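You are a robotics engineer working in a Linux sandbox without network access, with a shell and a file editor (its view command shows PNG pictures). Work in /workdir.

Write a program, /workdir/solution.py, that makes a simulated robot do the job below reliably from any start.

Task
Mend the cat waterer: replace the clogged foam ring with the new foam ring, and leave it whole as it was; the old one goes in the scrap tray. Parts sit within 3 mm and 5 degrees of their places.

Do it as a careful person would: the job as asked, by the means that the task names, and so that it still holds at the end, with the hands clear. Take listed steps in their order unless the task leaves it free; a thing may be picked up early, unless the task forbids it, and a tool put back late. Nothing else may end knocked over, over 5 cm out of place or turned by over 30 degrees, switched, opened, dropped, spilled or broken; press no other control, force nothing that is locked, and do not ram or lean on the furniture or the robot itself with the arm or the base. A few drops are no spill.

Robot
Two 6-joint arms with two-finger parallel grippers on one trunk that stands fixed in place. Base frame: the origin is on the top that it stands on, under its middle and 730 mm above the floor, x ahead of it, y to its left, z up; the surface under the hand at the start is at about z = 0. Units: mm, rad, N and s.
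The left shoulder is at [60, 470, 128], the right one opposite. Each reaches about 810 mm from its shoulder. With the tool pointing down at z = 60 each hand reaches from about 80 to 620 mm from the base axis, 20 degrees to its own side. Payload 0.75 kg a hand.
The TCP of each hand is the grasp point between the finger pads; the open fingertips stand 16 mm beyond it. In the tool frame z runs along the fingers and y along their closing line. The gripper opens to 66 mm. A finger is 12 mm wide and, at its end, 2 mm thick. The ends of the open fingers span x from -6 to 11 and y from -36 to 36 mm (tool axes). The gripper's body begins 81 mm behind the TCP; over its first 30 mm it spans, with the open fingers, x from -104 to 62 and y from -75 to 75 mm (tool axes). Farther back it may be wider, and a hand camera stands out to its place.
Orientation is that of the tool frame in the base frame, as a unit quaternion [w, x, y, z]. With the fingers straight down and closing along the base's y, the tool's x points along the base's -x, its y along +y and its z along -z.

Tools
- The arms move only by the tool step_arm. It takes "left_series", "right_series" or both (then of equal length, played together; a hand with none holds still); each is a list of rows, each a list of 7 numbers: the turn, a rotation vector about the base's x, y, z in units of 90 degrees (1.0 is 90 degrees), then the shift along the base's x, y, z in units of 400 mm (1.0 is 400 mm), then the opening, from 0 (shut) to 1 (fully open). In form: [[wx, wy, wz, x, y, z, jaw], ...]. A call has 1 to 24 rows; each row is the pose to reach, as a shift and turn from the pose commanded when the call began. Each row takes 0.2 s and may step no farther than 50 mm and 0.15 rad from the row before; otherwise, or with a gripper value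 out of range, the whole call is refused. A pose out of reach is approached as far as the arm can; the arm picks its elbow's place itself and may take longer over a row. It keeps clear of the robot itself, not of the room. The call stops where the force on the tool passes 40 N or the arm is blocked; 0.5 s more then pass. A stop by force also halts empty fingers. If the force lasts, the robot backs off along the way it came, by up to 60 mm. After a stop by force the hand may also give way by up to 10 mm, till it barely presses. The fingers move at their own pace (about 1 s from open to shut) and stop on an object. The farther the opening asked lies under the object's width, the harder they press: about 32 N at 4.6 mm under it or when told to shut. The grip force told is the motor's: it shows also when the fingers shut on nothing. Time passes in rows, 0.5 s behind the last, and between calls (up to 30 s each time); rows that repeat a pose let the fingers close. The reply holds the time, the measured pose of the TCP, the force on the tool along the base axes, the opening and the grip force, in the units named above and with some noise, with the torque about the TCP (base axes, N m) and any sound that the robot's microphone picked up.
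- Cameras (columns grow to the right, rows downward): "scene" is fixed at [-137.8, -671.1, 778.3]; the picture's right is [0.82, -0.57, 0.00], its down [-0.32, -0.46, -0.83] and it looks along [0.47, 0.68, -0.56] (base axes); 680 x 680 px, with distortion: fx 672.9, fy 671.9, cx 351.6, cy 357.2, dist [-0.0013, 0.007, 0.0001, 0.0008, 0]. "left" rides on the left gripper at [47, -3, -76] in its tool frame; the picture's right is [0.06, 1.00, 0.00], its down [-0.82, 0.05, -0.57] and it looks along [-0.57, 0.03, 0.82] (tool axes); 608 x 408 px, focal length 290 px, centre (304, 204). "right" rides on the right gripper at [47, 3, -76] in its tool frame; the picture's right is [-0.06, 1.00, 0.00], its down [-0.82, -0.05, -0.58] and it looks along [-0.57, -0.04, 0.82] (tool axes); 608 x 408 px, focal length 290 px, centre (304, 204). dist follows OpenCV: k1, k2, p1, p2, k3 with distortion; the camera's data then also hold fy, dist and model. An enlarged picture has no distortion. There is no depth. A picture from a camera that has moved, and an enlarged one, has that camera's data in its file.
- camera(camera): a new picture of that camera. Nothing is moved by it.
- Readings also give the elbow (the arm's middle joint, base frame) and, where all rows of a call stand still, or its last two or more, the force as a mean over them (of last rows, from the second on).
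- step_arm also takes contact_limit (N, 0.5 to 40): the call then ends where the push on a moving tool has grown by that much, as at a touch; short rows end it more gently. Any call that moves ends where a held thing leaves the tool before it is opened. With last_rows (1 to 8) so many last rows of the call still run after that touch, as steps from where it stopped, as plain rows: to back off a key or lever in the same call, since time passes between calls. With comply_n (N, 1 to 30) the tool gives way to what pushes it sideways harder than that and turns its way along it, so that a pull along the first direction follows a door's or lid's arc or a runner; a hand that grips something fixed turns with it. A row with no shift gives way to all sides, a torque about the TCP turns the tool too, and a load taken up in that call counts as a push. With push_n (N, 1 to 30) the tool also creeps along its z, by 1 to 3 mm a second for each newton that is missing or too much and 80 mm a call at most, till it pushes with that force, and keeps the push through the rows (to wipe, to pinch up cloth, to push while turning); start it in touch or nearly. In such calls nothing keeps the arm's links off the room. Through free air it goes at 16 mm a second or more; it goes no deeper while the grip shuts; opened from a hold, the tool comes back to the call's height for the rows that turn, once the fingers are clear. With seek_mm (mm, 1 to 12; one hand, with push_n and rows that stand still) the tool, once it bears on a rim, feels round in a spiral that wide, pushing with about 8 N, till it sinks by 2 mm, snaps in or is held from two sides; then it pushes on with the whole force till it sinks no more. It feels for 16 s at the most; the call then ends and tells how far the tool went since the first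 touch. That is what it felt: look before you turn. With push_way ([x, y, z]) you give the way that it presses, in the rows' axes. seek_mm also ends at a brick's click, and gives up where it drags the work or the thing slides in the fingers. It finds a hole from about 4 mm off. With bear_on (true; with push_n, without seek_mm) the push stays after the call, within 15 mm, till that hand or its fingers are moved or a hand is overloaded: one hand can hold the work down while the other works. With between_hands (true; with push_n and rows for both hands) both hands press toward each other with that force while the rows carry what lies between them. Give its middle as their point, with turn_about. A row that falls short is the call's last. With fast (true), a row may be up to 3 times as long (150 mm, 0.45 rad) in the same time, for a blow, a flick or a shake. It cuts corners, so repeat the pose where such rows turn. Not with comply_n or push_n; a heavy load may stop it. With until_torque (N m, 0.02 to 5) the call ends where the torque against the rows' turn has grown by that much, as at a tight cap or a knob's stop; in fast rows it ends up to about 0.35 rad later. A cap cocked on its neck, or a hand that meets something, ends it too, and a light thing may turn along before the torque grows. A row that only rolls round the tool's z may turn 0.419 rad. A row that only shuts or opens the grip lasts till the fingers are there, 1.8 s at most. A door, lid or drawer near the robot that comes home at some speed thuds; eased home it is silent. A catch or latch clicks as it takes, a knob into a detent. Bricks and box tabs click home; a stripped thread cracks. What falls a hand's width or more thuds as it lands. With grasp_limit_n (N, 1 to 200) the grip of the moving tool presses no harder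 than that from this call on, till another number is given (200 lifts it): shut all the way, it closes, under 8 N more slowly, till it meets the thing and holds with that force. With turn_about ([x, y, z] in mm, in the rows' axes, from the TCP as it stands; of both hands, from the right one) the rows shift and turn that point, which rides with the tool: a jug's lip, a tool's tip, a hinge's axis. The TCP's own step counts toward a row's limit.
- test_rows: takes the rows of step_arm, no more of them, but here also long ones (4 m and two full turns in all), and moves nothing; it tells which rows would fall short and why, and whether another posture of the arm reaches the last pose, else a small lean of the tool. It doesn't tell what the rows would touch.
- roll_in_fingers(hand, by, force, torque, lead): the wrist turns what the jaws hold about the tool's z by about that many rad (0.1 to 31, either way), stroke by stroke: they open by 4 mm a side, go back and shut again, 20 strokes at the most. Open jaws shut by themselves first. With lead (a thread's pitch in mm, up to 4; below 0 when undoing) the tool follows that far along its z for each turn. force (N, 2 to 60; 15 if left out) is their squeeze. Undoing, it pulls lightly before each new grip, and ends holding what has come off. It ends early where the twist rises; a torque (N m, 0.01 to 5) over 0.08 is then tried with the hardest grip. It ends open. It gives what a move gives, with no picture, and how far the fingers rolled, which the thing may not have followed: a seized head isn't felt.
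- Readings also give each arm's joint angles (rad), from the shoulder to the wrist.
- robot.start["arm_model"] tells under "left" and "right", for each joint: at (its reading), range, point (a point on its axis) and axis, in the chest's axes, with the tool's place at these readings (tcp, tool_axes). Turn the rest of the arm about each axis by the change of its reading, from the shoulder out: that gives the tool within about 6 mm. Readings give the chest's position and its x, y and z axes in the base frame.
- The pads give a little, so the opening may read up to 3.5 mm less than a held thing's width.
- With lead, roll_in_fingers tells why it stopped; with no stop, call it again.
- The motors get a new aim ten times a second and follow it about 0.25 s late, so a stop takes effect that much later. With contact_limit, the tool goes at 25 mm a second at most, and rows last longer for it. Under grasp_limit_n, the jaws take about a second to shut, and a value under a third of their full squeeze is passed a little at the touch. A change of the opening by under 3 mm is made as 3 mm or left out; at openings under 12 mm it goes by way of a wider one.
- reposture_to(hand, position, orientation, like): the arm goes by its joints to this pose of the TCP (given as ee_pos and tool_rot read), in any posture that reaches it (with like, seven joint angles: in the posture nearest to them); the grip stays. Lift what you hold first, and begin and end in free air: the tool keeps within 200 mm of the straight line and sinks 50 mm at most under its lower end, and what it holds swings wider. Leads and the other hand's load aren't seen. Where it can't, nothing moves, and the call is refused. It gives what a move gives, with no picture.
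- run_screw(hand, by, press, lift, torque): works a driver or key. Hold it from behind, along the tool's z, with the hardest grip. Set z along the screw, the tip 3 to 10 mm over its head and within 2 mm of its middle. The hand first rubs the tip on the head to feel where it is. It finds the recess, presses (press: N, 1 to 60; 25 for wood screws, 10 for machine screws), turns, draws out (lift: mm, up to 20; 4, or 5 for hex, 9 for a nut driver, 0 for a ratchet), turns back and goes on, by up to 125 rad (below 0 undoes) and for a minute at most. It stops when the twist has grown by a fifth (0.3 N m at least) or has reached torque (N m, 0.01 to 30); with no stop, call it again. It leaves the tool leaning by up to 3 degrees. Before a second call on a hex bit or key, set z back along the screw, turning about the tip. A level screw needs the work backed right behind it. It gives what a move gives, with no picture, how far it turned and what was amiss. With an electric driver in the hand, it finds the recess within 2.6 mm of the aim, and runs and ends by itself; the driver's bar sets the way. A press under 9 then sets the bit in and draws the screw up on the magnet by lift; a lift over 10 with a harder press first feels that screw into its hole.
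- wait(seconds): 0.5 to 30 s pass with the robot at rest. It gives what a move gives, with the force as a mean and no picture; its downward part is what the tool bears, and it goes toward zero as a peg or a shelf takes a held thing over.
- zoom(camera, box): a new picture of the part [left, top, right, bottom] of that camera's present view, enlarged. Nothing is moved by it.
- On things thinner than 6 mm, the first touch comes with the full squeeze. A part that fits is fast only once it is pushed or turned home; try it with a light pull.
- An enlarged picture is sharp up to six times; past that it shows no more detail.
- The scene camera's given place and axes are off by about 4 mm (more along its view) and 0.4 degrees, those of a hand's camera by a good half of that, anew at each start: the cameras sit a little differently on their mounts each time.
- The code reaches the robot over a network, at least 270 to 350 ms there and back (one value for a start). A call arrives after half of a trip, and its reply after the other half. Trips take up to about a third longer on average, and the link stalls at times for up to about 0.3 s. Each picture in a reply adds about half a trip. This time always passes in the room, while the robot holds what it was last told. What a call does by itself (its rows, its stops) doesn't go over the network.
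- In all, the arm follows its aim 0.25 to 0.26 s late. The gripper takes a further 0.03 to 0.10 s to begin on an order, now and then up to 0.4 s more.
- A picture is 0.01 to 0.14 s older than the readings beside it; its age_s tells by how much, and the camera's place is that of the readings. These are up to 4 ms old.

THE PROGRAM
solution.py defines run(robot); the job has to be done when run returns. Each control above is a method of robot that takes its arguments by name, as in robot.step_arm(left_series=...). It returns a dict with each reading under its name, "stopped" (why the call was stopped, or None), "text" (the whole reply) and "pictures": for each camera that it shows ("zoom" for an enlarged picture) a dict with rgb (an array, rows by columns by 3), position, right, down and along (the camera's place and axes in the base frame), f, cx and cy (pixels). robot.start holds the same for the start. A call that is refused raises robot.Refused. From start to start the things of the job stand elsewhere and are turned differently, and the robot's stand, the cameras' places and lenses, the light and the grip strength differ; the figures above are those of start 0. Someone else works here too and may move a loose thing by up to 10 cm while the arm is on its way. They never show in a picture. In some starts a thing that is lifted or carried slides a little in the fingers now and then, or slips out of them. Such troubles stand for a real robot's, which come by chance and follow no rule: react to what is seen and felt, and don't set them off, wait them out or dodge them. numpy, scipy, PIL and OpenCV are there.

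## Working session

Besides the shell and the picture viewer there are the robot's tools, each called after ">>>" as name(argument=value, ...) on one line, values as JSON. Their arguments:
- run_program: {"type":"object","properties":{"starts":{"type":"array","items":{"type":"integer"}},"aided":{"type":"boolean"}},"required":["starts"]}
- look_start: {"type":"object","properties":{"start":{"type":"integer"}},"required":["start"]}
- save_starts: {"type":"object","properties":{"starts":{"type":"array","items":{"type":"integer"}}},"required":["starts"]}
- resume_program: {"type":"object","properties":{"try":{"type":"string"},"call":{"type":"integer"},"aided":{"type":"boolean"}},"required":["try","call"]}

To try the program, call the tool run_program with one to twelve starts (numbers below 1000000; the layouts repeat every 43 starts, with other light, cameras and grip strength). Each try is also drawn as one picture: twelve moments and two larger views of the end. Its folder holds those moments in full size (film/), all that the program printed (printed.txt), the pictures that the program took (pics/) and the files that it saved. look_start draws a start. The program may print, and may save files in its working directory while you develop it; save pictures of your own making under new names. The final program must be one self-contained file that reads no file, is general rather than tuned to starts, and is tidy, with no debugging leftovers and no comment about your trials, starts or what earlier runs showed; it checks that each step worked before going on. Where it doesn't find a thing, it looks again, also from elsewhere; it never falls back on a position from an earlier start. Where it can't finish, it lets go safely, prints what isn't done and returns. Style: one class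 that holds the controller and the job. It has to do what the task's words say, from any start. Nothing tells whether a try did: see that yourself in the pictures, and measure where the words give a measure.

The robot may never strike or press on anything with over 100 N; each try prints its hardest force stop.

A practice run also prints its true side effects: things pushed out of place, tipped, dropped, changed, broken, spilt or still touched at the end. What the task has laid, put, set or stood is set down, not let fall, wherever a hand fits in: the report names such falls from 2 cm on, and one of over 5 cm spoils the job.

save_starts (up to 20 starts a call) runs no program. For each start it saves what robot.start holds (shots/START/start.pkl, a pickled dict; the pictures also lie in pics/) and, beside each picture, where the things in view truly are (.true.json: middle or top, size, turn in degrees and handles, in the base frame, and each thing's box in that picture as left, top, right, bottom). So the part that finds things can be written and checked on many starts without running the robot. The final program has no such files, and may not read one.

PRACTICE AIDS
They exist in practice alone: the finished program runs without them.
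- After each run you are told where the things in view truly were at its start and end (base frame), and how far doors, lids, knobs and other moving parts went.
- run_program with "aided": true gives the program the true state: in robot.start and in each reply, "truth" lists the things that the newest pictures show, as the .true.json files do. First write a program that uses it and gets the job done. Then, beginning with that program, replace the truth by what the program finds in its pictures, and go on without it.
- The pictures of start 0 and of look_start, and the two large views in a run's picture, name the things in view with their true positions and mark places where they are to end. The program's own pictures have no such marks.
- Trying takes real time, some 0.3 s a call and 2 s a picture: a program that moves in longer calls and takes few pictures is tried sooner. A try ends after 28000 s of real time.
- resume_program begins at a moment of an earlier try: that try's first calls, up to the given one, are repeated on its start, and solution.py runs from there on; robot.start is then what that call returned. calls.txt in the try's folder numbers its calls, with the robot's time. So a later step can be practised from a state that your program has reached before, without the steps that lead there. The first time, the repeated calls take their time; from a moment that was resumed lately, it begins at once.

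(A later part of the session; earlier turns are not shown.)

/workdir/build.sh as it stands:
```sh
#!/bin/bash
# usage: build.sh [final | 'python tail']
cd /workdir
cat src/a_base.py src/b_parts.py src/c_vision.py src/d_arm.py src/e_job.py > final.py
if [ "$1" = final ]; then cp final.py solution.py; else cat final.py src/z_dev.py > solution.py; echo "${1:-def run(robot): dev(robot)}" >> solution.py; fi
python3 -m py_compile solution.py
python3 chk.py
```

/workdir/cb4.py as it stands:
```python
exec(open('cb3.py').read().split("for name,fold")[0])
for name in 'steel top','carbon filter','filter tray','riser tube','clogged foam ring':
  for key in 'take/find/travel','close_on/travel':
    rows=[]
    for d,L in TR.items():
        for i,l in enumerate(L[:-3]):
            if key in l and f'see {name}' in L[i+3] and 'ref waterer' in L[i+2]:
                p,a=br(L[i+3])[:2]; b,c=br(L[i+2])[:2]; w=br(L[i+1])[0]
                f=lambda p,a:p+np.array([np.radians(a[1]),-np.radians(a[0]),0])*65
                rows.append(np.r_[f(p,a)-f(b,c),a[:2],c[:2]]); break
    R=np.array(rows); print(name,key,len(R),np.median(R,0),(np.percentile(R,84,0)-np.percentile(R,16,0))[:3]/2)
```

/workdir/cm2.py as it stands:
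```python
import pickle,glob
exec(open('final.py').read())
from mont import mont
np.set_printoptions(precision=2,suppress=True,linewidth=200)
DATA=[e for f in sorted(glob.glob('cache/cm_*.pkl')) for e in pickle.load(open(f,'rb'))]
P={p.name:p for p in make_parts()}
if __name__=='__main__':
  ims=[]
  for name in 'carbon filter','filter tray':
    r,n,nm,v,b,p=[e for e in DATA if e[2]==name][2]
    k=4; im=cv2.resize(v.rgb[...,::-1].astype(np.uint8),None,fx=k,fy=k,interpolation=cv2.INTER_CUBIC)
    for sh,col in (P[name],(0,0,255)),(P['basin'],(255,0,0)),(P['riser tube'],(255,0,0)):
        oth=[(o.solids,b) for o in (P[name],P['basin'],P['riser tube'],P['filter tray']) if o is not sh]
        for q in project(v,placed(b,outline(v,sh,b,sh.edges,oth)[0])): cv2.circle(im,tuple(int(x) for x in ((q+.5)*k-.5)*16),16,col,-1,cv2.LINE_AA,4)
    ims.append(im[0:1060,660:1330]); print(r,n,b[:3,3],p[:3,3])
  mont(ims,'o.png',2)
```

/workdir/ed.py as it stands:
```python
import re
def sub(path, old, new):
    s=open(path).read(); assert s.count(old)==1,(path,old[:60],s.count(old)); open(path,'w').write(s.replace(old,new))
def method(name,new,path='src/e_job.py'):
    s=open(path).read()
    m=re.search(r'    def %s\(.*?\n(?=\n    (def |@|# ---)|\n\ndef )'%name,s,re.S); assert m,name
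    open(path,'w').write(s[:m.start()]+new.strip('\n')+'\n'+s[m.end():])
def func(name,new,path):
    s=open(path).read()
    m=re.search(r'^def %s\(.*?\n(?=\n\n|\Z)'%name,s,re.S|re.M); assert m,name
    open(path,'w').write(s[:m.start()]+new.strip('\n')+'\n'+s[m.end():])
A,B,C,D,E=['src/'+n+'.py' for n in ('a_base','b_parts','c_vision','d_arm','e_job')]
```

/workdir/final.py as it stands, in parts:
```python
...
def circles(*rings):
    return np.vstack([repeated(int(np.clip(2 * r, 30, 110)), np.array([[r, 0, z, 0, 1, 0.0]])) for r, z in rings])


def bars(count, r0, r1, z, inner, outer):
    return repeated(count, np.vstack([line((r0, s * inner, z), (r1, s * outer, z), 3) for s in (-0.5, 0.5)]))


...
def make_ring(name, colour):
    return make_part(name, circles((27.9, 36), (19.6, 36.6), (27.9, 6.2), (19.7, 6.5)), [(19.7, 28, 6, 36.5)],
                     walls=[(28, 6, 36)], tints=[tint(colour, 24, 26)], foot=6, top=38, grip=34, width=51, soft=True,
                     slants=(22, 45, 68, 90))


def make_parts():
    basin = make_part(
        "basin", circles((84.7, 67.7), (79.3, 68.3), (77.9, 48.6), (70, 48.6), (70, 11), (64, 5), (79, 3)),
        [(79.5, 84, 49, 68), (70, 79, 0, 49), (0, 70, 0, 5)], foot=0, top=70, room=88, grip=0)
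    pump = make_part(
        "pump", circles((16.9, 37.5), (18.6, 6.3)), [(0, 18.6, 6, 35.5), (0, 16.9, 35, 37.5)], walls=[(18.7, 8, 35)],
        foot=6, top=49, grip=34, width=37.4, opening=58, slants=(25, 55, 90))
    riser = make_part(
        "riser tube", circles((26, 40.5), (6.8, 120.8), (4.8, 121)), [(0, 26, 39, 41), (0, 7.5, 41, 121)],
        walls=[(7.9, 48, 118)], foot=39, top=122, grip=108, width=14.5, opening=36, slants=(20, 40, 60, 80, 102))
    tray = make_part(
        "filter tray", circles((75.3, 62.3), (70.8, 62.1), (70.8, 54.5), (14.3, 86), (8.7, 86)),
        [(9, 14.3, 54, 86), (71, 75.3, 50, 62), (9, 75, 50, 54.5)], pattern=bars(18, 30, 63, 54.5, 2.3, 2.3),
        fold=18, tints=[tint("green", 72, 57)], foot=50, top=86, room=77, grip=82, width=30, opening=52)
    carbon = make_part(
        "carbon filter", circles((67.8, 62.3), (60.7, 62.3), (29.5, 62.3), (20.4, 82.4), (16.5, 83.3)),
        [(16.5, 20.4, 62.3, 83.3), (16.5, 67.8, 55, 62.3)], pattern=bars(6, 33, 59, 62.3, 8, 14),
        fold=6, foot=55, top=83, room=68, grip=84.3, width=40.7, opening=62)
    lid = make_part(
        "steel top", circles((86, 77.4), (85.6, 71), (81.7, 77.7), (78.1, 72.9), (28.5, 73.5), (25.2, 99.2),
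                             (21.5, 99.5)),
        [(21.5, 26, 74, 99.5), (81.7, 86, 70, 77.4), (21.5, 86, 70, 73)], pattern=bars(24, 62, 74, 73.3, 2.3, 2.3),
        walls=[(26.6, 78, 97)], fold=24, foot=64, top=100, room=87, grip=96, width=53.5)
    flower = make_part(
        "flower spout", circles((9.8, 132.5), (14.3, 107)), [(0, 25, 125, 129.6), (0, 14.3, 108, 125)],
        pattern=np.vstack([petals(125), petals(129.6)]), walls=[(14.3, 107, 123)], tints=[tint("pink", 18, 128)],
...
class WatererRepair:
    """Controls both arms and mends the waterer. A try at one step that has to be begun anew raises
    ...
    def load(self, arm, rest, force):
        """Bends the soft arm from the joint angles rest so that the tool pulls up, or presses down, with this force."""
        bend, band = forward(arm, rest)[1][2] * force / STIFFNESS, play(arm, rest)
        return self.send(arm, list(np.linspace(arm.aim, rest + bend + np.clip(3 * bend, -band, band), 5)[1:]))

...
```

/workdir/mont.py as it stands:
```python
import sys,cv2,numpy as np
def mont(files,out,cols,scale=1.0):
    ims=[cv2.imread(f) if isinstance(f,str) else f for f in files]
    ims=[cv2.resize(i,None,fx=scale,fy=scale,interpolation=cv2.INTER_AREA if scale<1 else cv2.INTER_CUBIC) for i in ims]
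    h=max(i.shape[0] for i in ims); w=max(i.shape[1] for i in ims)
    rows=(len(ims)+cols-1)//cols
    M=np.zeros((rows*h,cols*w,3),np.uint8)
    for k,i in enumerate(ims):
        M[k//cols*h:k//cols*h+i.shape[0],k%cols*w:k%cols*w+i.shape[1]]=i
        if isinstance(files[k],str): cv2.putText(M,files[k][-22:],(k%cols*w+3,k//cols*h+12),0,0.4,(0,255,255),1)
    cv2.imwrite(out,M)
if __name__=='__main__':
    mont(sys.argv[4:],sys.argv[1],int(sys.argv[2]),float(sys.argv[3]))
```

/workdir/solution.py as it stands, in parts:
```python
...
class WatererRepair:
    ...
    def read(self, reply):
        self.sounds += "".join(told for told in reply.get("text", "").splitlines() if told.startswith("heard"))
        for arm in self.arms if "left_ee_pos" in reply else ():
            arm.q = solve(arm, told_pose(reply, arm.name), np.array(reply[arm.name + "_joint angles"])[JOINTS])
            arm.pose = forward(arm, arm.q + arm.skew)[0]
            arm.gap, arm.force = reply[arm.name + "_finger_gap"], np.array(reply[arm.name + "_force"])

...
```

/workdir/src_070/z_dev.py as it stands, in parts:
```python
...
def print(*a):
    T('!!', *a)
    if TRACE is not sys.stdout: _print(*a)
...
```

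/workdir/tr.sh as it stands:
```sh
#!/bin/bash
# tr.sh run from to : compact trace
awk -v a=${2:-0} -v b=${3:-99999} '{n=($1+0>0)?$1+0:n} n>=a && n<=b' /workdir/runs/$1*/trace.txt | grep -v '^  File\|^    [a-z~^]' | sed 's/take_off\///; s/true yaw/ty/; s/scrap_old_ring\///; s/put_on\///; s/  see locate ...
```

```bash
cd /workdir && python cb4.py 069 073; ./tr.sh 073_start128 205 292 | cut -c1-150
```

```text
steel top take/find/travel 14 [-0.41 -0.06 -0.05  0.1   0.    0.    0.1 ] [0.43 0.06 0.05]
steel top close_on/travel 14 [-0.21  0.   -0.1   0.1   0.1   0.1   0.2 ] [0.33 0.11 0.05]
carbon filter take/find/travel 14 [-2.05  0.09  1.05  0.   -0.05  0.    0.  ] [0.33 0.31 0.1 ]
carbon filter close_on/travel 14 [-1.07  0.12  0.35  0.1   0.    0.05  0.  ] [0.3  0.47 0.1 ]
filter tray take/find/travel 14 [-1.43  0.01  0.7   0.    0.    0.    0.05] [0.3  0.25 0.15]
filter tray close_on/travel 14 [-0.86  0.11  0.45  0.    0.05  0.05  0.  ] [0.24 0.36 0.1 ]
riser tube take/find/travel 14 [-0.28  0.01  0.45 -0.1   0.2   0.    0.2 ] [0.19 0.09 0.55]
riser tube close_on/travel 14 [-0.04  0.   -0.2   0.    0.25  0.    0.2 ] [0.08 0.05 0.5 ]
clogged foam ring take/find/travel 14 [ 0.22  0.01 -0.3  -0.1   0.3   0.    0.1 ] [0.12 0.06 0.15]
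clogged foam ring close_on/travel 14 [-0.01  0.   -0.4  -0.1   0.15 -0.1   0.3 ] [0.1  0.06 0.1 ]
205 L put_in/push_home/load [361.8 149.7 117.7] F [-0.28, 0.38, 11.81] gap 14.4 33.4 
206 L put_in/push_home/load [362.1 149.4 116.9] F [4.12, -5.11, 17.04] gap 14.4 33.4 heard: snap
207 L put_in/push_home/bear [362.2 149.2 116.9] F [-0.94, 0.69, 5.09] gap 14.4 32.8 
208 L put_in/release/set_jaw [362. 149.4 116.8] F [-1.21, 1.17, -0.48] gap 36.4 0.0 
209 L put_in/release/rise [361. 149.4 168.6] F [-0.39, 0.43, -1.92] gap 36.4 0.0 
210 L put_in/sits/find/travel [322.6 148.6 211. ] F [3.16, -3.76, 1.18] gap 66.1 0.1 
211 see waterer [359.4 147.8 8.1] [-0.1 0.1 0. ] q 0.67 err [-0.6 -1.2 -0.9] ty -90.0 tilt 0
211 ref waterer [359.4 147.8 8.1] [-0.1 0.1 0. ] q 0.70 err [-0.5 -1.2 -0.9] ty -90.0 tilt 0
211 see riser tube [359.6 147.8 7.8] [-0. 0.1 0. ] q 0.69 err [-0.3 -1.2 -1.7] ty -98.0 tilt 0
212 L take/find/travel [183.1 275.3 134.2] F [0.1, 0.08, 1.68] gap 66.1 0.1 
213 see filter tray [224.8 275.1 -41.3] [0.1 0.1 10.3] q 0.84 err [-2.1 0.1 -0.3] ty -90.0 tilt 0
214 L take/grasp/close_on/travel [227. 276.9 86.1] F [0.3, -0.38, 1.63] gap 66.1 0.0 
215 see filter tray [225.1 275.3 -41.3] [0. 0.1 10.4] q 0.88 err [-1.8 0.2 -0.3] ty -90.0 tilt 0
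216 L take/grasp/close_on/settle [228.3 276.1 69.6] F [0.72, -0.47, 2.01] gap 52.0 0.0 
217 L take/grasp/close_on/lower [226.8 275.7 40.5] F [0.61, -0.68, 1.92] gap 52.0 0.1 
218 L take/grasp/close_on/settle [228.2 275.9 40.1] F [0.17, 0.21, 0.16] gap 52.0 0.2 
219 L take/grasp/close_on/set_jaw [228.2 275.9 40.1] F [-0.7, 1.3, -0.04] gap 30.4 33.6 
220 L take/grasp/rise [228.3 275.8 175.9] F [-0.54, 0.03, -2.79] gap 30.4 32.9 
221 L put_in/insert/travel [362.9 148.9 165.2] F [-3.2, 3.08, -2.02] gap 30.4 33.2 
222 see filter tray [358.3 149.3 83.8] [0.9 0.8 10.1] q 0.82 err [-0.7 -1.7 -0.2] ty -90.0 tilt 1
223 L put_in/insert/settle [362.5 148.5 169.5] F [-0.41, 0.35, -2.21] gap 30.4 33.3 
224 L put_in/insert/lower [363.4 147.4 162.1] F [-1.4, 2.8, -2.9] gap 30.4 33.4 row 6: touch
225 L put_in/insert/lower [362.9 148.9 92.1] F [-0.7, 0.93, 3.25] gap 30.2 32.9 
226 L put_in/insert/settle [362.7 148.7 90.2] F [2.09, -2.25, 0.12] gap 30.2 33.2 
227 L put_in/release/set_jaw [363.1 148. 91.1] F [2.79, -2.24, -0.39] gap 52.4 0.0 
228 L put_in/release/rise [362.6 147. 146.4] F [-0.36, 1.08, -2.0] gap 52.4 0.0 
229 L put_in/sits/find/travel [321.2 146.1 176.3] F [1.47, -1.49, 1.59] gap 66.1 0.1 
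230 see waterer [358.8 147.1 9.2] [-0.2 0.1 8.5] q 0.63 err [-1.1 -1.7 0.2] ty -90.0 tilt 0
230 ref waterer [359.7 148. 8.2] [0. 0. 8.5] q 0.68 err [-0.3 -1. -0.8] ty -90.0 tilt 0
230 see filter tray [358.7 147.2 9.2] [0. 0.1 8.6] q 0.78 err [-2.1 -1.8 0.2] ty -91.0 tilt 0
231 L take/find/travel [54.7 176. 127.8] F [-0.35, -0.57, 1.62] gap 66.1 0.0 
232 see carbon filter [95. 174.1 -55. ] [0.3 -0.1 -30. ] q 0.72 err [-1.2 1.7 -0. ] ty -90.0 tilt 0
233 L take/grasp/close_on/travel [100.4 171.8 74. ] F [0.0, -0.62, 1.44] gap 66.1 0.1 
234 see carbon filter [95.8 174.5 -55.7] [0.2 -0.1 -30. ] q 0.72 err [-0.2 2.2 -0.7] ty -90.0 tilt 0
235 L take/grasp/close_on/settle [98.4 173.2 58.3] F [0.1, -0.63, 1.43] gap 61.9 0.0 
236 L take/grasp/close_on/lower [99.3 173.4 29. ] F [0.35, -0.93, 1.67] gap 61.9 0.1 
237 L take/grasp/close_on/set_jaw [99.1 173.6 28.1] F [0.3, 0.59, 2.52] gap 40.3 33.0 
238 L take/grasp/rise [97.5 171.9 172. ] F [0.14, 0.3, -2.4] gap 40.3 33.1 
239 L put_in/insert/travel [364.8 145.9 167.4] F [-3.58, 3.44, -2.25] gap 40.3 33.1 
240 see carbon filter [361.5 147.8 83.6] [0.2 0.5 -30.1] q 0.65 err [-1. -1.5 -0.4] ty -90.0 tilt 1
241 L put_in/insert/settle [362.2 145.2 169.2] F [3.7, -3.74, 0.8] gap 40.3 32.2 
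242 L put_in/insert/settle [361.6 146.1 164. ] F [1.15, -1.15, 1.2] gap 40.3 33.4 
243 L put_in/insert/lower [361.1 147.4 95.9] F [0.51, -0.58, 1.47] gap 40.3 33.0 
244 L put_in/insert/settle [361.7 146.5 92.3] F [-2.9, 3.18, -0.02] gap 40.3 32.7 
245 L put_in/insert/settle [362.7 145.6 93.2] F [-1.46, 1.73, -1.16] gap 40.3 32.9 
246 L put_in/release/set_jaw [362.8 145.7 93.2] F [-0.96, 1.44, -0.59] gap 62.5 0.1 
247 L put_in/release/rise [362.5 145.4 148.4] F [-0.21, 0.11, -2.19] gap 62.5 0.0 
248 L put_in/sits/find/travel [321.3 146.4 183.3] F [1.33, -1.62, 1.58] gap 66.1 0.1 
249 see waterer [358.7 146.9 9.5] [0.4 0.1 30.2] q 0.50 err [-1.3 -2.3 0.5] ty -90.0 tilt 0
249 ref waterer [359.5 148.1 8.3] [0. 0. 30.3] q 0.70 err [-0.4 -0.9 -0.7] ty -90.0 tilt 0
249 see carbon filter [358.9 146.3 9.2] [0. -0. -30.] q 0.73 err [-2.1 -0.8 1.2] ty -90.0 tilt 0
250 L take/find/travel [416.6 316.3 135.5] F [0.83, -0.68, 1.28] gap 66.1 0.0 
251 see steel top [455.2 314.5 -53.5] [-0.1 -0.1 -0.7] q 0.85 err [-1.9 -2.4 1.5] ty -91.0 tilt 0
252 L take/grasp/close_on/travel [456.5 315.6 85.5] F [0.48, -0.34, 1.16] gap 66.1 0.0 
253 see steel top [455.6 314.6 -53.5] [-0.1 -0.1 -0.7] q 0.84 err [-1.5 -2.3 1.5] ty -91.0 tilt 0
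254 L take/grasp/close_on/settle [458.6 315. 72.1] F [0.91, -0.39, 1.11] gap 66.1 0.1 
255 L take/grasp/close_on/lower [458. 314.2 42.1] F [1.22, -0.34, 1.51] gap 66.1 0.1 
256 L take/grasp/close_on/set_jaw [458. 314.7 41.6] F [1.85, -1.76, 4.09] gap 53.5 32.8 
257 L take/grasp/rise [460.1 314.6 167.4] F [-0.15, 0.17, -4.08] gap 53.5 32.9 
258 L put_in/insert/travel [361.8 147.7 175.3] F [-3.31, 3.39, -3.66] gap 53.5 32.2 
259 see steel top [359.3 148. 80. ] [0.4 -0.2 0.1] q 0.80 err [-1. -1.7 0. ] ty -90.0 tilt 0
260 L put_in/insert/settle [362.9 146.5 172.5] F [1.06, -1.22, 0.21] gap 53.5 33.0 
261 L put_in/insert/settle [362.1 147.8 168.9] F [0.46, -1.07, 0.3] gap 53.5 32.6 
262 L put_in/insert/lower [360.7 148.1 106.8] F [0.77, -1.02, 0.17] gap 53.5 32.9 
263 L put_in/insert/settle [361.6 147.5 104.1] F [-2.64, 2.94, -0.56] gap 53.5 32.5 
264 L put_in/insert/settle [363. 147.2 106.8] F [2.59, -2.46, -1.97] gap 53.5 32.3 
265 L put_in/insert/settle [362.8 147.9 104.6] F [-1.13, 1.43, -0.73] gap 53.5 33.1 
266 L put_in/insert/settle [362. 147.7 104.3] F [-1.08, 1.02, -1.29] gap 53.5 33.2 
267 L put_in/release/set_jaw [361.4 148.1 104.6] F [-2.29, 2.49, -1.27] gap 66.1 0.2 
268 L put_in/release/rise [361.6 147.3 160.7] F [-0.57, 0.64, -2.26] gap 66.1 0.0 
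269 L put_in/sits/find/travel [321.7 147. 198.1] F [3.0, -3.93, 1.47] gap 66.1 0.0 
270 see waterer [358.9 146.6 9.2] [-0.1 0. -0.2] q 0.69 err [-1.1 -2.4 0.2] ty -90.0 tilt 0
270 ref waterer [359.2 147.6 9.2] [-0.1 0. -0.2] q 0.62 err [-0.8 -1.3 0.2] ty -90.0 tilt 0
270 see steel top [358.9 146.7 9.2] [0.1 0. -0.2] q 0.82 err [-1.1 -1.4 0.2] ty -90.0 tilt 0
271 L take/find/travel [194.5 55.2 120. ] F [0.56, -0.72, 1.44] gap 66.1 0.1 
272 see flower spout [234.9 55.3 -99.4] [0.1 -0.2 -29.9] q 0.71 err [-1.5 1.1 -0.4] ty -120.0 tilt 0
273 L take/grasp/close_on/travel [236.8 59.3 77.1] F [0.23, -1.03, 1.38] gap 66.1 0.1 
274 see flower spout [235.9 55.4 -99.4] [0.2 -0.3 -29.8] q 0.71 err [-0.7 1. -0.4] ty -120.0 tilt 0
275 L take/grasp/close_on/settle [237.5 57.5 60.6] F [0.18, -1.39, 1.56] gap 66.1 0.0 
276 L take/grasp/close_on/lower [237.1 56.8 33.2] F [0.61, -0.9, 1.16] gap 66.1 0.0 
277 L take/grasp/close_on/set_jaw [237.1 57.3 32.6] F [-0.69, -0.34, 7.3] gap 51.5 32.3 
278 L take/grasp/rise [239.2 54.9 168.6] F [0.0, 0.56, -2.33] gap 51.5 33.2 
279 L put_in/insert/travel [360.2 149.2 171. ] F [-1.73, 1.89, -0.88] gap 51.5 32.8 
280 see flower spout [359.7 148.6 38.5] [0.5 -0. -0.2] q 0.63 err [-0.3 -1.4 -0.5] ty -90.0 tilt 0
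281 L put_in/insert/settle [361.2 150.3 164.9] F [3.38, -3.48, 1.11] gap 51.5 32.9 
282 L put_in/insert/settle [360.2 149. 161. ] F [0.61, -0.42, 0.9] gap 51.5 32.8 
283 L put_in/insert/settle [360.7 151.2 165.7] F [3.46, -3.16, 0.74] gap 51.5 33.1 
284 L put_in/insert/settle [359.3 149.7 159.3] F [-1.63, 1.5, -0.18] gap 51.5 33.3 
285 L put_in/insert/lower [360.1 150.3 141.1] F [-1.8, 0.5, -0.4] gap 51.5 33.3 row 8: touch
286 L put_in/release/set_jaw [359.6 151.1 141.1] F [-1.73, 1.68, -1.04] gap 66.1 0.0 
287 L put_in/release/rise [360.5 150. 193.8] F [-0.5, 0.56, -2.17] gap 66.1 0.0 
288 L put_in/sits/find/travel [320.1 150.7 228.4] F [0.16, 0.3, -1.98] gap 66.1 0.0 
289 see waterer [358.9 146.1 9.8] [-0. 0. -0.2] q 0.78 err [-1.1 -2.9 0.8] ty -90.0 tilt 0
289 ref waterer [358.9 146.1 9.8] [-0. 0. -0.2] q 0.00 err [-1.1 -2.9 0.8] ty -90.0 tilt 0
289 see flower spout [358.9 147.1 9.7] [-0.1 -0.1 0.3] q 0.72 err [-1.3 -1.8 0.7] ty -90.0 tilt 0
290 L go_to_rest/travel [332.8 340.4 281. ] F [2.71, -1.36, 1.74] gap 66.1 0.1 
291 R go_to_rest/travel [298.9 -470.6 333. ] F [-1.94, -0.21, -2.13] gap 66.1 0.0 
!! The waterer is mended.
left skew [-8.9 -3.9 7.6 35.6 -7.4 -19.7] mount [2.3 1.2 -3.1]
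right skew [-11.9 -3.6 4.5 36.3 10. 26. ] mount [-2.5 2.7 -0.7]
!! calls 291 time 628.7
```

```bash
cd /workdir && python - <<'E'
import pickle
log=pickle.load(open('runs/073_start128/log.pkl','rb'))
seen={}
for n,k,r in log:
    for t in r.get('truth') or []:
        if t.get('tilt')==0 and t['name'] not in seen: seen[t['name']]=t
for n,t in seen.items():
    if any(k in n for k in ('filter', 'steel', 'flower', 'riser', 'basin', 'ring', 'pump')): print(n,{k:v for k,v in t.items() if k not in('name','box')})
E
python cm2.py
```

```text
new foam ring {'centre': [277.0, -59.0, 25.0], 'size': [56.0, 56.0, 32.0], 'yaw': 25.0, 'tilt': 0, 'foot_top_z': [9.0, 41.0]}
filter tray {'centre': [360.0, 150.0, 77.0], 'size': [153.0, 153.0, 36.0], 'yaw': -90.0, 'tilt': 0, 'foot_top_z': [59.0, 95.0]}
carbon filter {'centre': [360.0, 150.0, 77.0], 'size': [136.0, 136.0, 28.0], 'yaw': -90.0, 'tilt': 0, 'foot_top_z': [63.0, 91.0]}
steel top {'centre': [360.0, 150.0, 91.0], 'size': [172.0, 172.0, 36.0], 'yaw': -90.0, 'tilt': 0, 'foot_top_z': [73.0, 109.0]}
riser tube {'centre': [360.0, 150.0, 90.0], 'size': [52.0, 49.0, 83.0], 'yaw': -90.0, 'tilt': 0, 'foot_top_z': [48.0, 131.0]}
flower spout {'centre': [360.0, 150.0, 131.0], 'size': [53.0, 53.0, 28.0], 'yaw': -90.0, 'tilt': 0, 'foot_top_z': [117.0, 145.0]}
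waterer basin {'centre': [360.0, 150.0, 44.0], 'size': [170.0, 170.0, 70.0], 'yaw': -90.0, 'tilt': 0, 'foot_top_z': [9.0, 79.0]}
clogged foam ring {'centre': [360.0, 150.0, 31.0], 'size': [56.0, 56.0, 32.0], 'yaw': -90.0, 'tilt': 0, 'foot_top_z': [15.0, 47.0]}
cordless pump {'centre': [360.0, 150.0, 38.0], 'size': [38.0, 38.0, 45.0], 'yaw': -90.0, 'tilt': 0, 'foot_top_z': [15.0, 60.0]}
069_start115 66 [365.54 156.4    8.02] [363.49 156.47   9.2 ]
069_start115 81 [365.44 156.45   7.97] [363.92 156.35   8.71]
```

View /workdir/o.png

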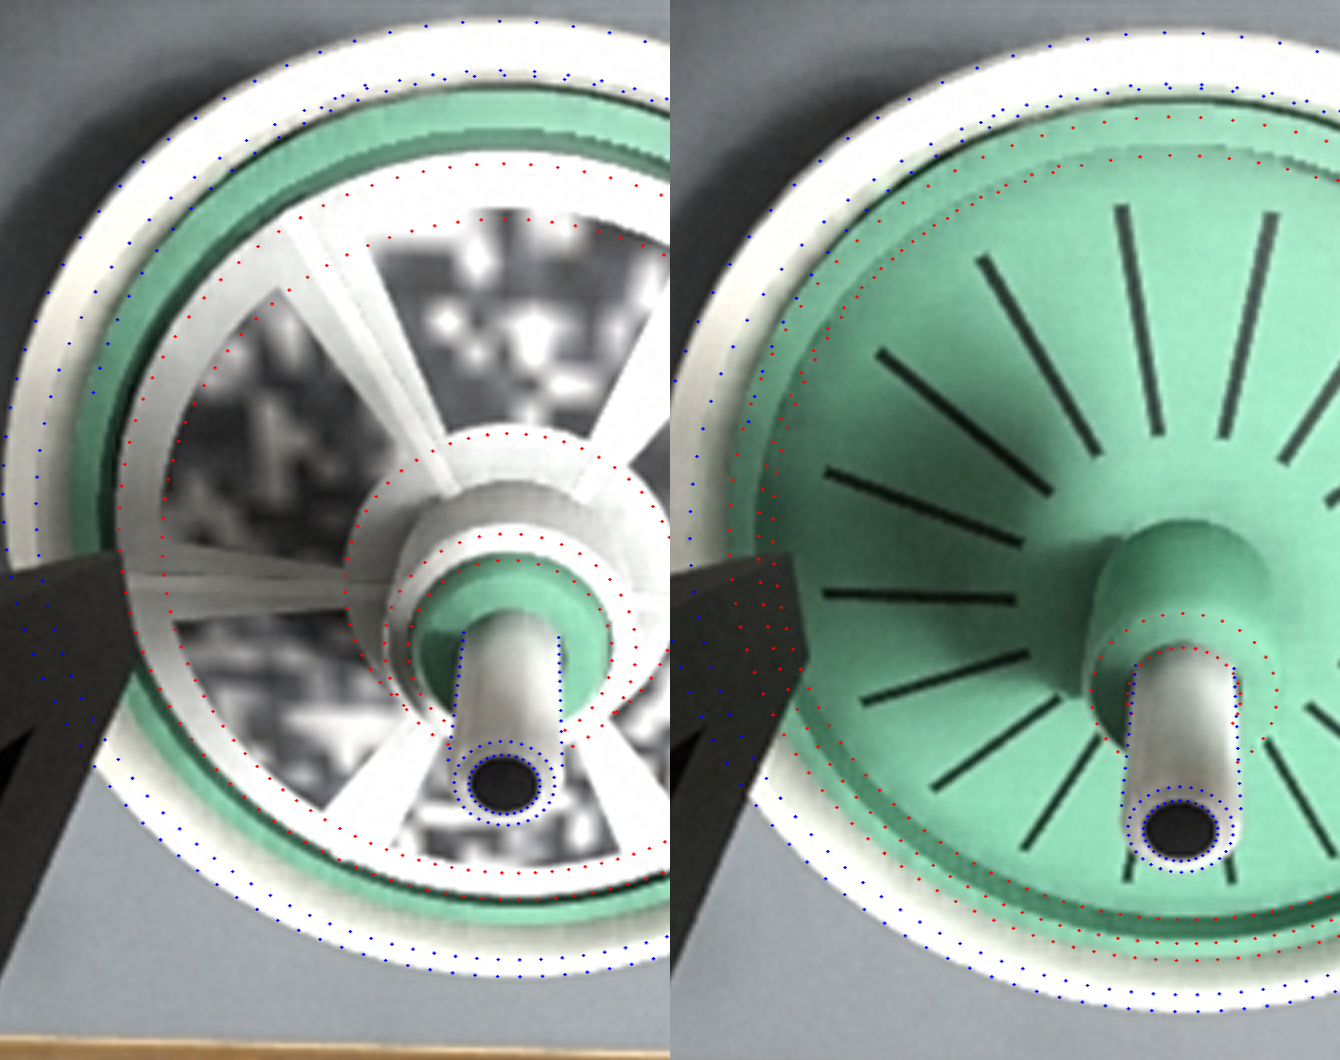

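```bash
cd /workdir && cat > cn.py <<'E'
import sys,pickle,io,contextlib,numpy as np,cv2
from types import SimpleNamespace
def seen(r):
    log = pickle.load(open(f"/workdir/runs/{r}/log.pkl", "rb"))
    g={'OFFLINE':True}; out=[]
    import traceback
    with contextlib.redirect_stdout(io.StringIO()):
        exec(compile(open(f'/workdir/runs/{r}/solution.py').read(), 's', 'exec'), g); Old=g['Tape']; W=g['WatererRepair']
        class T2(Old):
            def __init__(s, robot, replay=None, upto_=0): Old.__init__(s, None, r, 9999)
            def save(s): pass
        g['Tape']=T2
        def pack(v): return dict(png=cv2.imencode('.png',v.rgb)[1],free=cv2.imencode('.png',(v.free*255).astype(np.uint8))[1],pose=v.pose,f=v.f,centre=v.centre)
        def where(): return '/'.join(f.name for f in traceback.extract_stack() if f.name in vars(W) and f.name not in ('mend','attempt','sight','gauge'))
        s0,g0,l0=W.sight,W.gauge,W.look; last=[None]
        def look(s,*a,**k): last[0]=l0(s,*a,**k); return last[0]
        def sight(s,view,part,reach):
            e=dict(run=r,n=s.robot.n,kind='sight',where=where(),view=pack(view),part=part.name,reach=reach,stack=[p.name for p in s.stack],poses={p.name:p.pose for p in s.parts},truth=s.robot.truth)
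            ok=s0(s,view,part,reach); e.update(ok=ok,pose=part.pose,basin=s.basin.pose); out.append(e); return ok
        def gauge(s,arm):
            e=dict(run=r,kind='gauge',where=where(),part=arm.holds.name,held=arm.held,gap=arm.gap)
            ok=g0(s,arm); e.update(n=s.robot.n,ok=ok,view=pack(last[0]),hand=arm.pose,pose=arm.pose@arm.held,truth=s.robot.truth); out.append(e); return ok
        W.sight,W.gauge,W.look=sight,gauge,look
        try: g['run'](SimpleNamespace(start=log[0][2]))
        except SystemExit: pass
    return out
for r in sys.argv[1:]:
    o=seen(r); pickle.dump(o,open(f'cache/cn_{r}.pkl','wb')); print(r,len(o))
E
export OMP_NUM_THREADS=1
(timeout 560 python cn.py 073_start128 069_start113 069_start115 069_start116 069_start117 &  timeout 560 python cn.py 073_start135 069_start118 069_start119 069_start120 069_start121; wait)
```

```text
073_start128 60
069_start113 56
069_start115 52
069_start116 52
069_start117 56
073_start135 65
069_start118 56
069_start119 56
069_start120 56
069_start121 60
```

```bash
cd /workdir && cp final.py final_070.py && cat > e11.py <<'E'
from ed import *
sub(B,'''circles((84.7, 67.7), (79.3, 68.3), (77.9, 48.6), (70, 48.6), (70, 11), (64, 5), (79, 3)),
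        [(79.5, 84, 49, 68), (70, 79, 0, 49), (0, 70, 0, 5)]''','''circles((83.9, 68.7), (78.5, 69.3), (77.1, 49.8), (69.3, 49.8), (69.3, 12.5), (63.4, 6.5), (78, 4.5)),
        [(78.7, 83.2, 50, 69), (69.3, 78, 0, 50), (0, 69.3, 0, 6)]''')
sub(B,'circles((27.9, 36), (19.6, 36.6), (27.9, 6.2), (19.7, 6.5)), [(19.7, 28, 6, 36.5)]','circles((27.8, 37.2), (19.5, 37.8), (27.8, 6.8), (19.6, 7)), [(19.6, 28, 6, 37.5)]')
sub(B,'circles((16.9, 37.5), (18.6, 6.3)), [(0, 18.6, 6, 35.5), (0, 16.9, 35, 37.5)]','circles((16.8, 38.7), (18.5, 7.0)), [(0, 18.5, 6, 36.5), (0, 16.8, 36, 38.7)]')
sub(B,'circles((26, 40.5), (6.8, 120.8), (4.8, 121)), [(0, 26, 39, 41), (0, 7.5, 41, 121)]','circles((25.8, 41.7), (6.8, 121.3), (4.8, 121.5)), [(0, 26, 39, 42), (0, 7.5, 42, 121.5)]')
sub(B,'''circles((75.3, 62.3), (70.8, 62.1), (70.8, 54.5), (14.3, 86), (8.7, 86)),
        [(9, 14.3, 54, 86), (71, 75.3, 50, 62), (9, 75, 50, 54.5)], pattern=bars(18, 30, 63, 54.5, 2.3, 2.3)''','''circles((75.8, 61.4), (71.3, 61), (71.4, 53.3), (14.4, 85.5), (8.6, 85)),
        [(9, 14.4, 53, 85.5), (71.4, 75.8, 50, 61), (9, 75, 50, 53.3)], pattern=bars(18, 30, 63, 53.3, 2.3, 2.3)''')
sub(B,'''circles((67.8, 62.3), (60.7, 62.3), (29.5, 62.3), (20.4, 82.4), (16.5, 83.3)),
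        [(16.5, 20.4, 62.3, 83.3), (16.5, 67.8, 55, 62.3)], pattern=bars(6, 33, 59, 62.3, 8, 14),
        fold=6, foot=55, top=83, room=68, grip=84.3''','''circles((68.6, 60.5), (61.4, 60.3), (29.9, 60.5), (20.6, 80.9), (16.7, 81.5)),
        [(16.7, 20.6, 60.5, 81.5), (16.7, 68.6, 54, 60.5)], pattern=bars(6, 33, 59, 60.5, 8, 14),
        fold=6, foot=54, top=82, room=68, grip=84''')
E
python e11.py && ./build.sh && cat > cn2.py <<'E'
import sys,pickle,glob,collections
src=sys.argv[1]
exec(open(src).read())
np.set_printoptions(precision=2,suppress=True,linewidth=200)
Q=[]; ll=locate_loose
def locate_loose(*a):
    p,q=ll(*a); Q.append(q); return p,q
out=[]
for f in sorted(glob.glob('cache/cn_*.pkl')):
  for e in pickle.load(open(f,'rb')):
    if not e['ok'] or e.get('reach',0)>50: continue
    v=e['view']; view=SimpleNamespace(rgb=cv2.imdecode(v['png'],1),free=(cv2.imdecode(v['free'],0)/255).astype(np.float32),pose=v['pose'],f=v['f'],centre=v['centre'],maps={})
    j=WatererRepair.__new__(WatererRepair); j.parts=list(make_parts()); j.basin,j.pump,j.old_ring,j.new_ring,j.riser,j.tray,j.carbon,j.lid,j.flower=j.parts
    by={p.name:p for p in j.parts}; part=by[e['part']]
    if e['kind']=='sight':
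        for n,p in e['poses'].items(): by[n].pose=p
        j.stack=[by[n] for n in e['stack']]; ok=j.sight(view,part,e['reach']); pose=part.pose; basin=j.basin.pose if part in j.stack else None
    else:
        arm=SimpleNamespace(holds=part,held=e['held'],gap=e['gap'],pose=e['hand']); j.look=lambda arm:view; ok=j.gauge(arm); pose=arm.pose@arm.held; basin=None
    out.append(dict(run=e['run'],n=e['n'],part=e['part'],where=e['where'],ok=ok,pose=pose,basin=basin,q=Q[-1],grip=part.grip,mid=(part.foot+part.top)/2,truth=e['truth']))
pickle.dump(out,open(f'cache/co_{src}.pkl','wb'))
E
cat > cn3.py <<'E'
import pickle,sys,collections,numpy as np
np.set_printoptions(precision=2,suppress=True,linewidth=200,floatmode='fixed')
A,Bb=[pickle.load(open(f'cache/co_{s}.pkl','rb')) for s in sys.argv[1:3]]
G=collections.defaultdict(list)
at=lambda p,z:p[:3,3]+p[:3,2]*z
for a,b in zip(A,Bb):
    w=a['where'].split('/'); key=(a['part'],'stack' if a['basin'] is not None else '', 'sits' if 'sits' in w else 'hand' if w[-1] in('insert','pull_loose') else w[-1])
    if w[-1]=='set_down': continue
    if not b['ok']: print('lost',a['run'],a['n'],key)
    o=[at(e['pose'],e['mid'])-at(e['basin'],e['mid']) if a['basin'] is not None else np.zeros(3) for e in (a,b)]
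    G[key].append(np.r_[at(b['pose'],b['grip'])-at(a['pose'],a['grip']),o[0],o[1],a['q'],b['q']])
for k in sorted(G):
    R=np.array(G[k]); m=np.median(R,0)
    print(f'{k[0][:12]:12s} {k[1]:5s} {k[2]:8s}{len(R):3d} dgrip',m[:3],'max %.1f'%np.linalg.norm(R[:,:3]-m[:3],axis=1).max(),'q',m[9:],*(('off',m[[3,5]],'->',m[6:9]) if k[1] else ()))
E
export OMP_NUM_THREADS=1
(timeout 560 python cn2.py final_070.py & timeout 560 python cn2.py final.py; wait); python cn3.py final_070.py final.py
```

```text
carbon filte       close_on 10 dgrip [ 0.47  0.26 -0.15] max 0.6 q [0.70 0.69]
carbon filte       find     10 dgrip [ 1.05 -0.02 -0.77] max 1.4 q [0.71 0.71]
carbon filte       hand     10 dgrip [0.48 0.29 0.34] max 0.6 q [0.63 0.59]
carbon filte stack close_on 10 dgrip [ 0.48  0.28 -0.14] max 0.6 q [0.67 0.67] off [-1.03  0.35] -> [-0.34  0.03  0.20]
carbon filte stack find     10 dgrip [ 1.03  0.06 -0.64] max 0.1 q [0.71 0.71] off [-1.98  1.06] -> [-0.17  0.10  0.02]
carbon filte stack sits     10 dgrip [ 1.00  0.04 -0.63] max 0.1 q [0.71 0.70] off [-0.89  1.04] -> [ 0.98 -0.07 -0.01]
clogged foam stack close_on 10 dgrip [-0.15 -0.02 -0.79] max 0.1 q [0.76 0.75] off [ 0.13 -0.43] -> [ 0.45 -0.04 -1.06]
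clogged foam stack find     10 dgrip [-0.18 -0.00 -0.83] max 0.2 q [0.82 0.81] off [ 0.10 -0.32] -> [ 0.81 -0.03 -1.40]
filter tray        close_on 10 dgrip [0.31 0.05 0.05] max 0.2 q [0.85 0.85]
filter tray        find     10 dgrip [ 0.65 -0.02 -0.23] max 0.1 q [0.83 0.84]
filter tray        hand     10 dgrip [0.33 0.07 0.37] max 0.2 q [0.80 0.74]
filter tray  stack close_on 10 dgrip [0.32 0.03 0.02] max 0.1 q [0.78 0.77] off [-0.74  0.47] -> [-0.11  0.04  0.19]
filter tray  stack find     10 dgrip [ 0.60  0.04 -0.18] max 0.0 q [0.76 0.77] off [-1.42  0.76] -> [ 0.01  0.02 -0.08]
filter tray  stack sits     10 dgrip [ 0.59  0.04 -0.23] max 0.1 q [0.77 0.77] off [-0.93  1.01] -> [ 0.43 -0.46  0.07]
flower spout       close_on 10 dgrip [0.00 0.00 0.00] max 0.0 q [0.66 0.66]
flower spout       find     10 dgrip [0.00 0.00 0.00] max 0.0 q [0.69 0.69]
flower spout       hand     20 dgrip [0.00 0.00 0.00] max 0.0 q [0.61 0.61]
flower spout stack close_on 10 dgrip [-0.00 -0.00  0.00] max 0.0 q [0.62 0.62] off [ 0.09 -0.71] -> [ 0.09  0.17 -0.70]
flower spout stack find     10 dgrip [-0.00  0.00  0.00] max 0.0 q [0.68 0.68] off [-0.02 -0.08] -> [-0.03  0.03 -0.09]
flower spout stack sits     10 dgrip [ 0.00  0.00 -0.00] max 0.0 q [0.67 0.67] off [-0.52 -0.19] -> [-0.53  0.42 -0.20]
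new foam rin       close_on 19 dgrip [-0.14  0.00 -0.73] max 0.2 q [0.77 0.74]
new foam rin       find     20 dgrip [-0.20 -0.02 -0.75] max 0.3 q [0.79 0.79]
new foam rin       hand     10 dgrip [-0.08 -0.03 -1.09] max 1.0 q [0.74 0.64]
new foam rin stack sits     10 dgrip [-0.17 -0.00 -0.86] max 0.2 q [0.83 0.82] off [ 0.36 -0.35] -> [ 1.12  0.09 -1.60]
pump         stack find     13 dgrip [-0.25 -0.02 -0.62] max 0.5 q [0.56 0.56] off [-0.57  0.80] -> [ 0.08 -0.00 -0.13]
pump         stack sits     10 dgrip [-0.20 -0.01 -0.72] max 0.3 q [0.59 0.59] off [-0.50  0.78] -> [ 0.13  0.03 -0.15]
riser tube         close_on 10 dgrip [-0.24 -0.00  0.04] max 0.3 q [0.63 0.62]
riser tube         find     10 dgrip [-0.48 -0.01  0.40] max 0.7 q [0.68 0.68]
riser tube         hand     20 dgrip [-0.15  0.00 -0.34] max 0.2 q [0.69 0.69]
riser tube   stack close_on 10 dgrip [-0.22  0.00 -0.01] max 0.1 q [0.74 0.74] off [ 0.03 -0.26] -> [ 0.19 -0.01 -0.84]
riser tube   stack find     10 dgrip [-0.58 -0.01  0.51] max 0.2 q [0.65 0.65] off [-0.27  0.35] -> [-0.06 -0.01 -0.10]
riser tube   stack sits     10 dgrip [-0.63  0.00  0.64] max 0.3 q [0.68 0.67] off [-0.09  0.06] -> [ 0.08 -0.02 -0.28]
steel top          close_on 10 dgrip [0.00 0.00 0.00] max 0.0 q [0.81 0.81]
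steel top          find     10 dgrip [0.00 0.00 0.00] max 0.0 q [0.83 0.83]
steel top          hand     10 dgrip [0.00 0.00 0.00] max 0.0 q [0.81 0.81]
steel top    stack close_on 10 dgrip [-0.00 -0.00 -0.00] max 0.0 q [0.81 0.81] off [-0.24 -0.11] -> [-0.08  0.00 -0.05]
steel top    stack find     10 dgrip [-0.00  0.00 -0.00] max 0.0 q [0.84 0.84] off [-0.38 -0.08] -> [-0.14 -0.04 -0.04]
steel top    stack sits     10 dgrip [-0.00  0.00 -0.00] max 0.0 q [0.83 0.83] off [0.00 0.01] -> [ 0.20 -0.55  0.03]
```

```bash
cd /workdir && cat > e12.py <<'E'
from ed import *
sub(B,'circles((27.8, 37.2), (19.5, 37.8), (27.8, 6.8), (19.6, 7)), [(19.6, 28, 6, 37.5)]','circles((27.6, 37.2), (19.4, 37.8), (27.6, 7.7), (19.5, 8)), [(19.5, 27.7, 6, 37.7)]')
sub(B,'walls=[(28, 6, 36)]','walls=[(27.7, 7, 37)]')
sub(B,'''circles((75.8, 61.4), (71.3, 61), (71.4, 53.3), (14.4, 85.5), (8.6, 85)),
        [(9, 14.4, 53, 85.5), (71.4, 75.8, 50, 61), (9, 75, 50, 53.3)], pattern=bars(18, 30, 63, 53.3, 2.3, 2.3)''','''circles((75.8, 61.3), (71.3, 61.1), (71.3, 53.4), (14.4, 85.2), (8.8, 85.2)),
        [(9, 14.4, 53, 85.2), (71.5, 75.8, 50, 61), (9, 75.5, 50, 53.4)], pattern=bars(18, 30, 63, 53.4, 2.3, 2.3)''')
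sub(B,'''circles((68.6, 60.5), (61.4, 60.3), (29.9, 60.5), (20.6, 80.9), (16.7, 81.5)),
        [(16.7, 20.6, 60.5, 81.5), (16.7, 68.6, 54, 60.5)], pattern=bars(6, 33, 59, 60.5, 8, 14)''','''circles((68.7, 60.3), (61.5, 60.3), (29.9, 60.3), (20.7, 80.7), (16.7, 81.6)),
        [(16.7, 20.7, 60.3, 81.6), (16.7, 68.7, 54, 60.3)], pattern=bars(6, 33.5, 60, 60.3, 8.1, 14.2)''')
E
python e12.py && ./build.sh && OMP_NUM_THREADS=1 timeout 560 python cn2.py final.py; python cn3.py final_070.py final.py | grep -v -E "flower|steel|pump|riser"; grep -n "55.6" src/*.py
```

```text
carbon filte       close_on 10 dgrip [ 0.50  0.26 -0.22] max 0.6 q [0.70 0.70]
carbon filte       find     10 dgrip [ 1.18 -0.02 -0.93] max 1.5 q [0.71 0.72]
carbon filte       hand     10 dgrip [0.50 0.28 0.35] max 0.6 q [0.63 0.62]
carbon filte stack close_on 10 dgrip [ 0.50  0.29 -0.21] max 0.6 q [0.67 0.66] off [-1.03  0.35] -> [-0.30  0.02  0.11]
carbon filte stack find     10 dgrip [ 1.13  0.06 -0.80] max 0.2 q [0.71 0.72] off [-1.98  1.06] -> [-0.06  0.10 -0.14]
carbon filte stack sits     10 dgrip [ 1.12  0.04 -0.78] max 0.1 q [0.71 0.70] off [-0.89  1.04] -> [ 0.99 -0.10 -0.08]
clogged foam stack close_on 10 dgrip [-0.48 -0.02  0.05] max 0.1 q [0.76 0.76] off [ 0.13 -0.43] -> [ 0.12 -0.03 -0.24]
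clogged foam stack find     10 dgrip [-0.95 -0.02  0.48] max 0.1 q [0.82 0.82] off [ 0.10 -0.32] -> [ 0.03 -0.05 -0.08]
filter tray        close_on 10 dgrip [0.31 0.06 0.02] max 0.1 q [0.85 0.84]
filter tray        find     10 dgrip [ 0.62  0.01 -0.30] max 0.1 q [0.83 0.82]
filter tray        hand     10 dgrip [0.31 0.05 0.33] max 0.1 q [0.80 0.80]
filter tray  stack close_on 10 dgrip [0.32 0.06 0.02] max 0.1 q [0.78 0.78] off [-0.74  0.47] -> [-0.12  0.04  0.18]
filter tray  stack find     10 dgrip [ 0.60  0.04 -0.23] max 0.1 q [0.76 0.76] off [-1.42  0.76] -> [ 0.01  0.03 -0.12]
filter tray  stack sits     10 dgrip [ 0.59  0.03 -0.25] max 0.1 q [0.77 0.77] off [-0.93  1.01] -> [ 0.43 -0.47  0.05]
new foam rin       close_on 19 dgrip [-0.47  0.02  0.05] max 0.5 q [0.77 0.77]
new foam rin       find     20 dgrip [-0.90 -0.03  0.44] max 1.2 q [0.79 0.80]
new foam rin       hand     10 dgrip [-0.47 -0.01 -0.44] max 0.4 q [0.74 0.73]
new foam rin stack sits     10 dgrip [-0.93 -0.03  0.53] max 0.1 q [0.83 0.82] off [ 0.36 -0.35] -> [ 0.31  0.03 -0.11]
src/b_parts.py:92:    scale = np.eye(3) - max(0, 1 - gap / 55.6) * np.outer(across, across)
```

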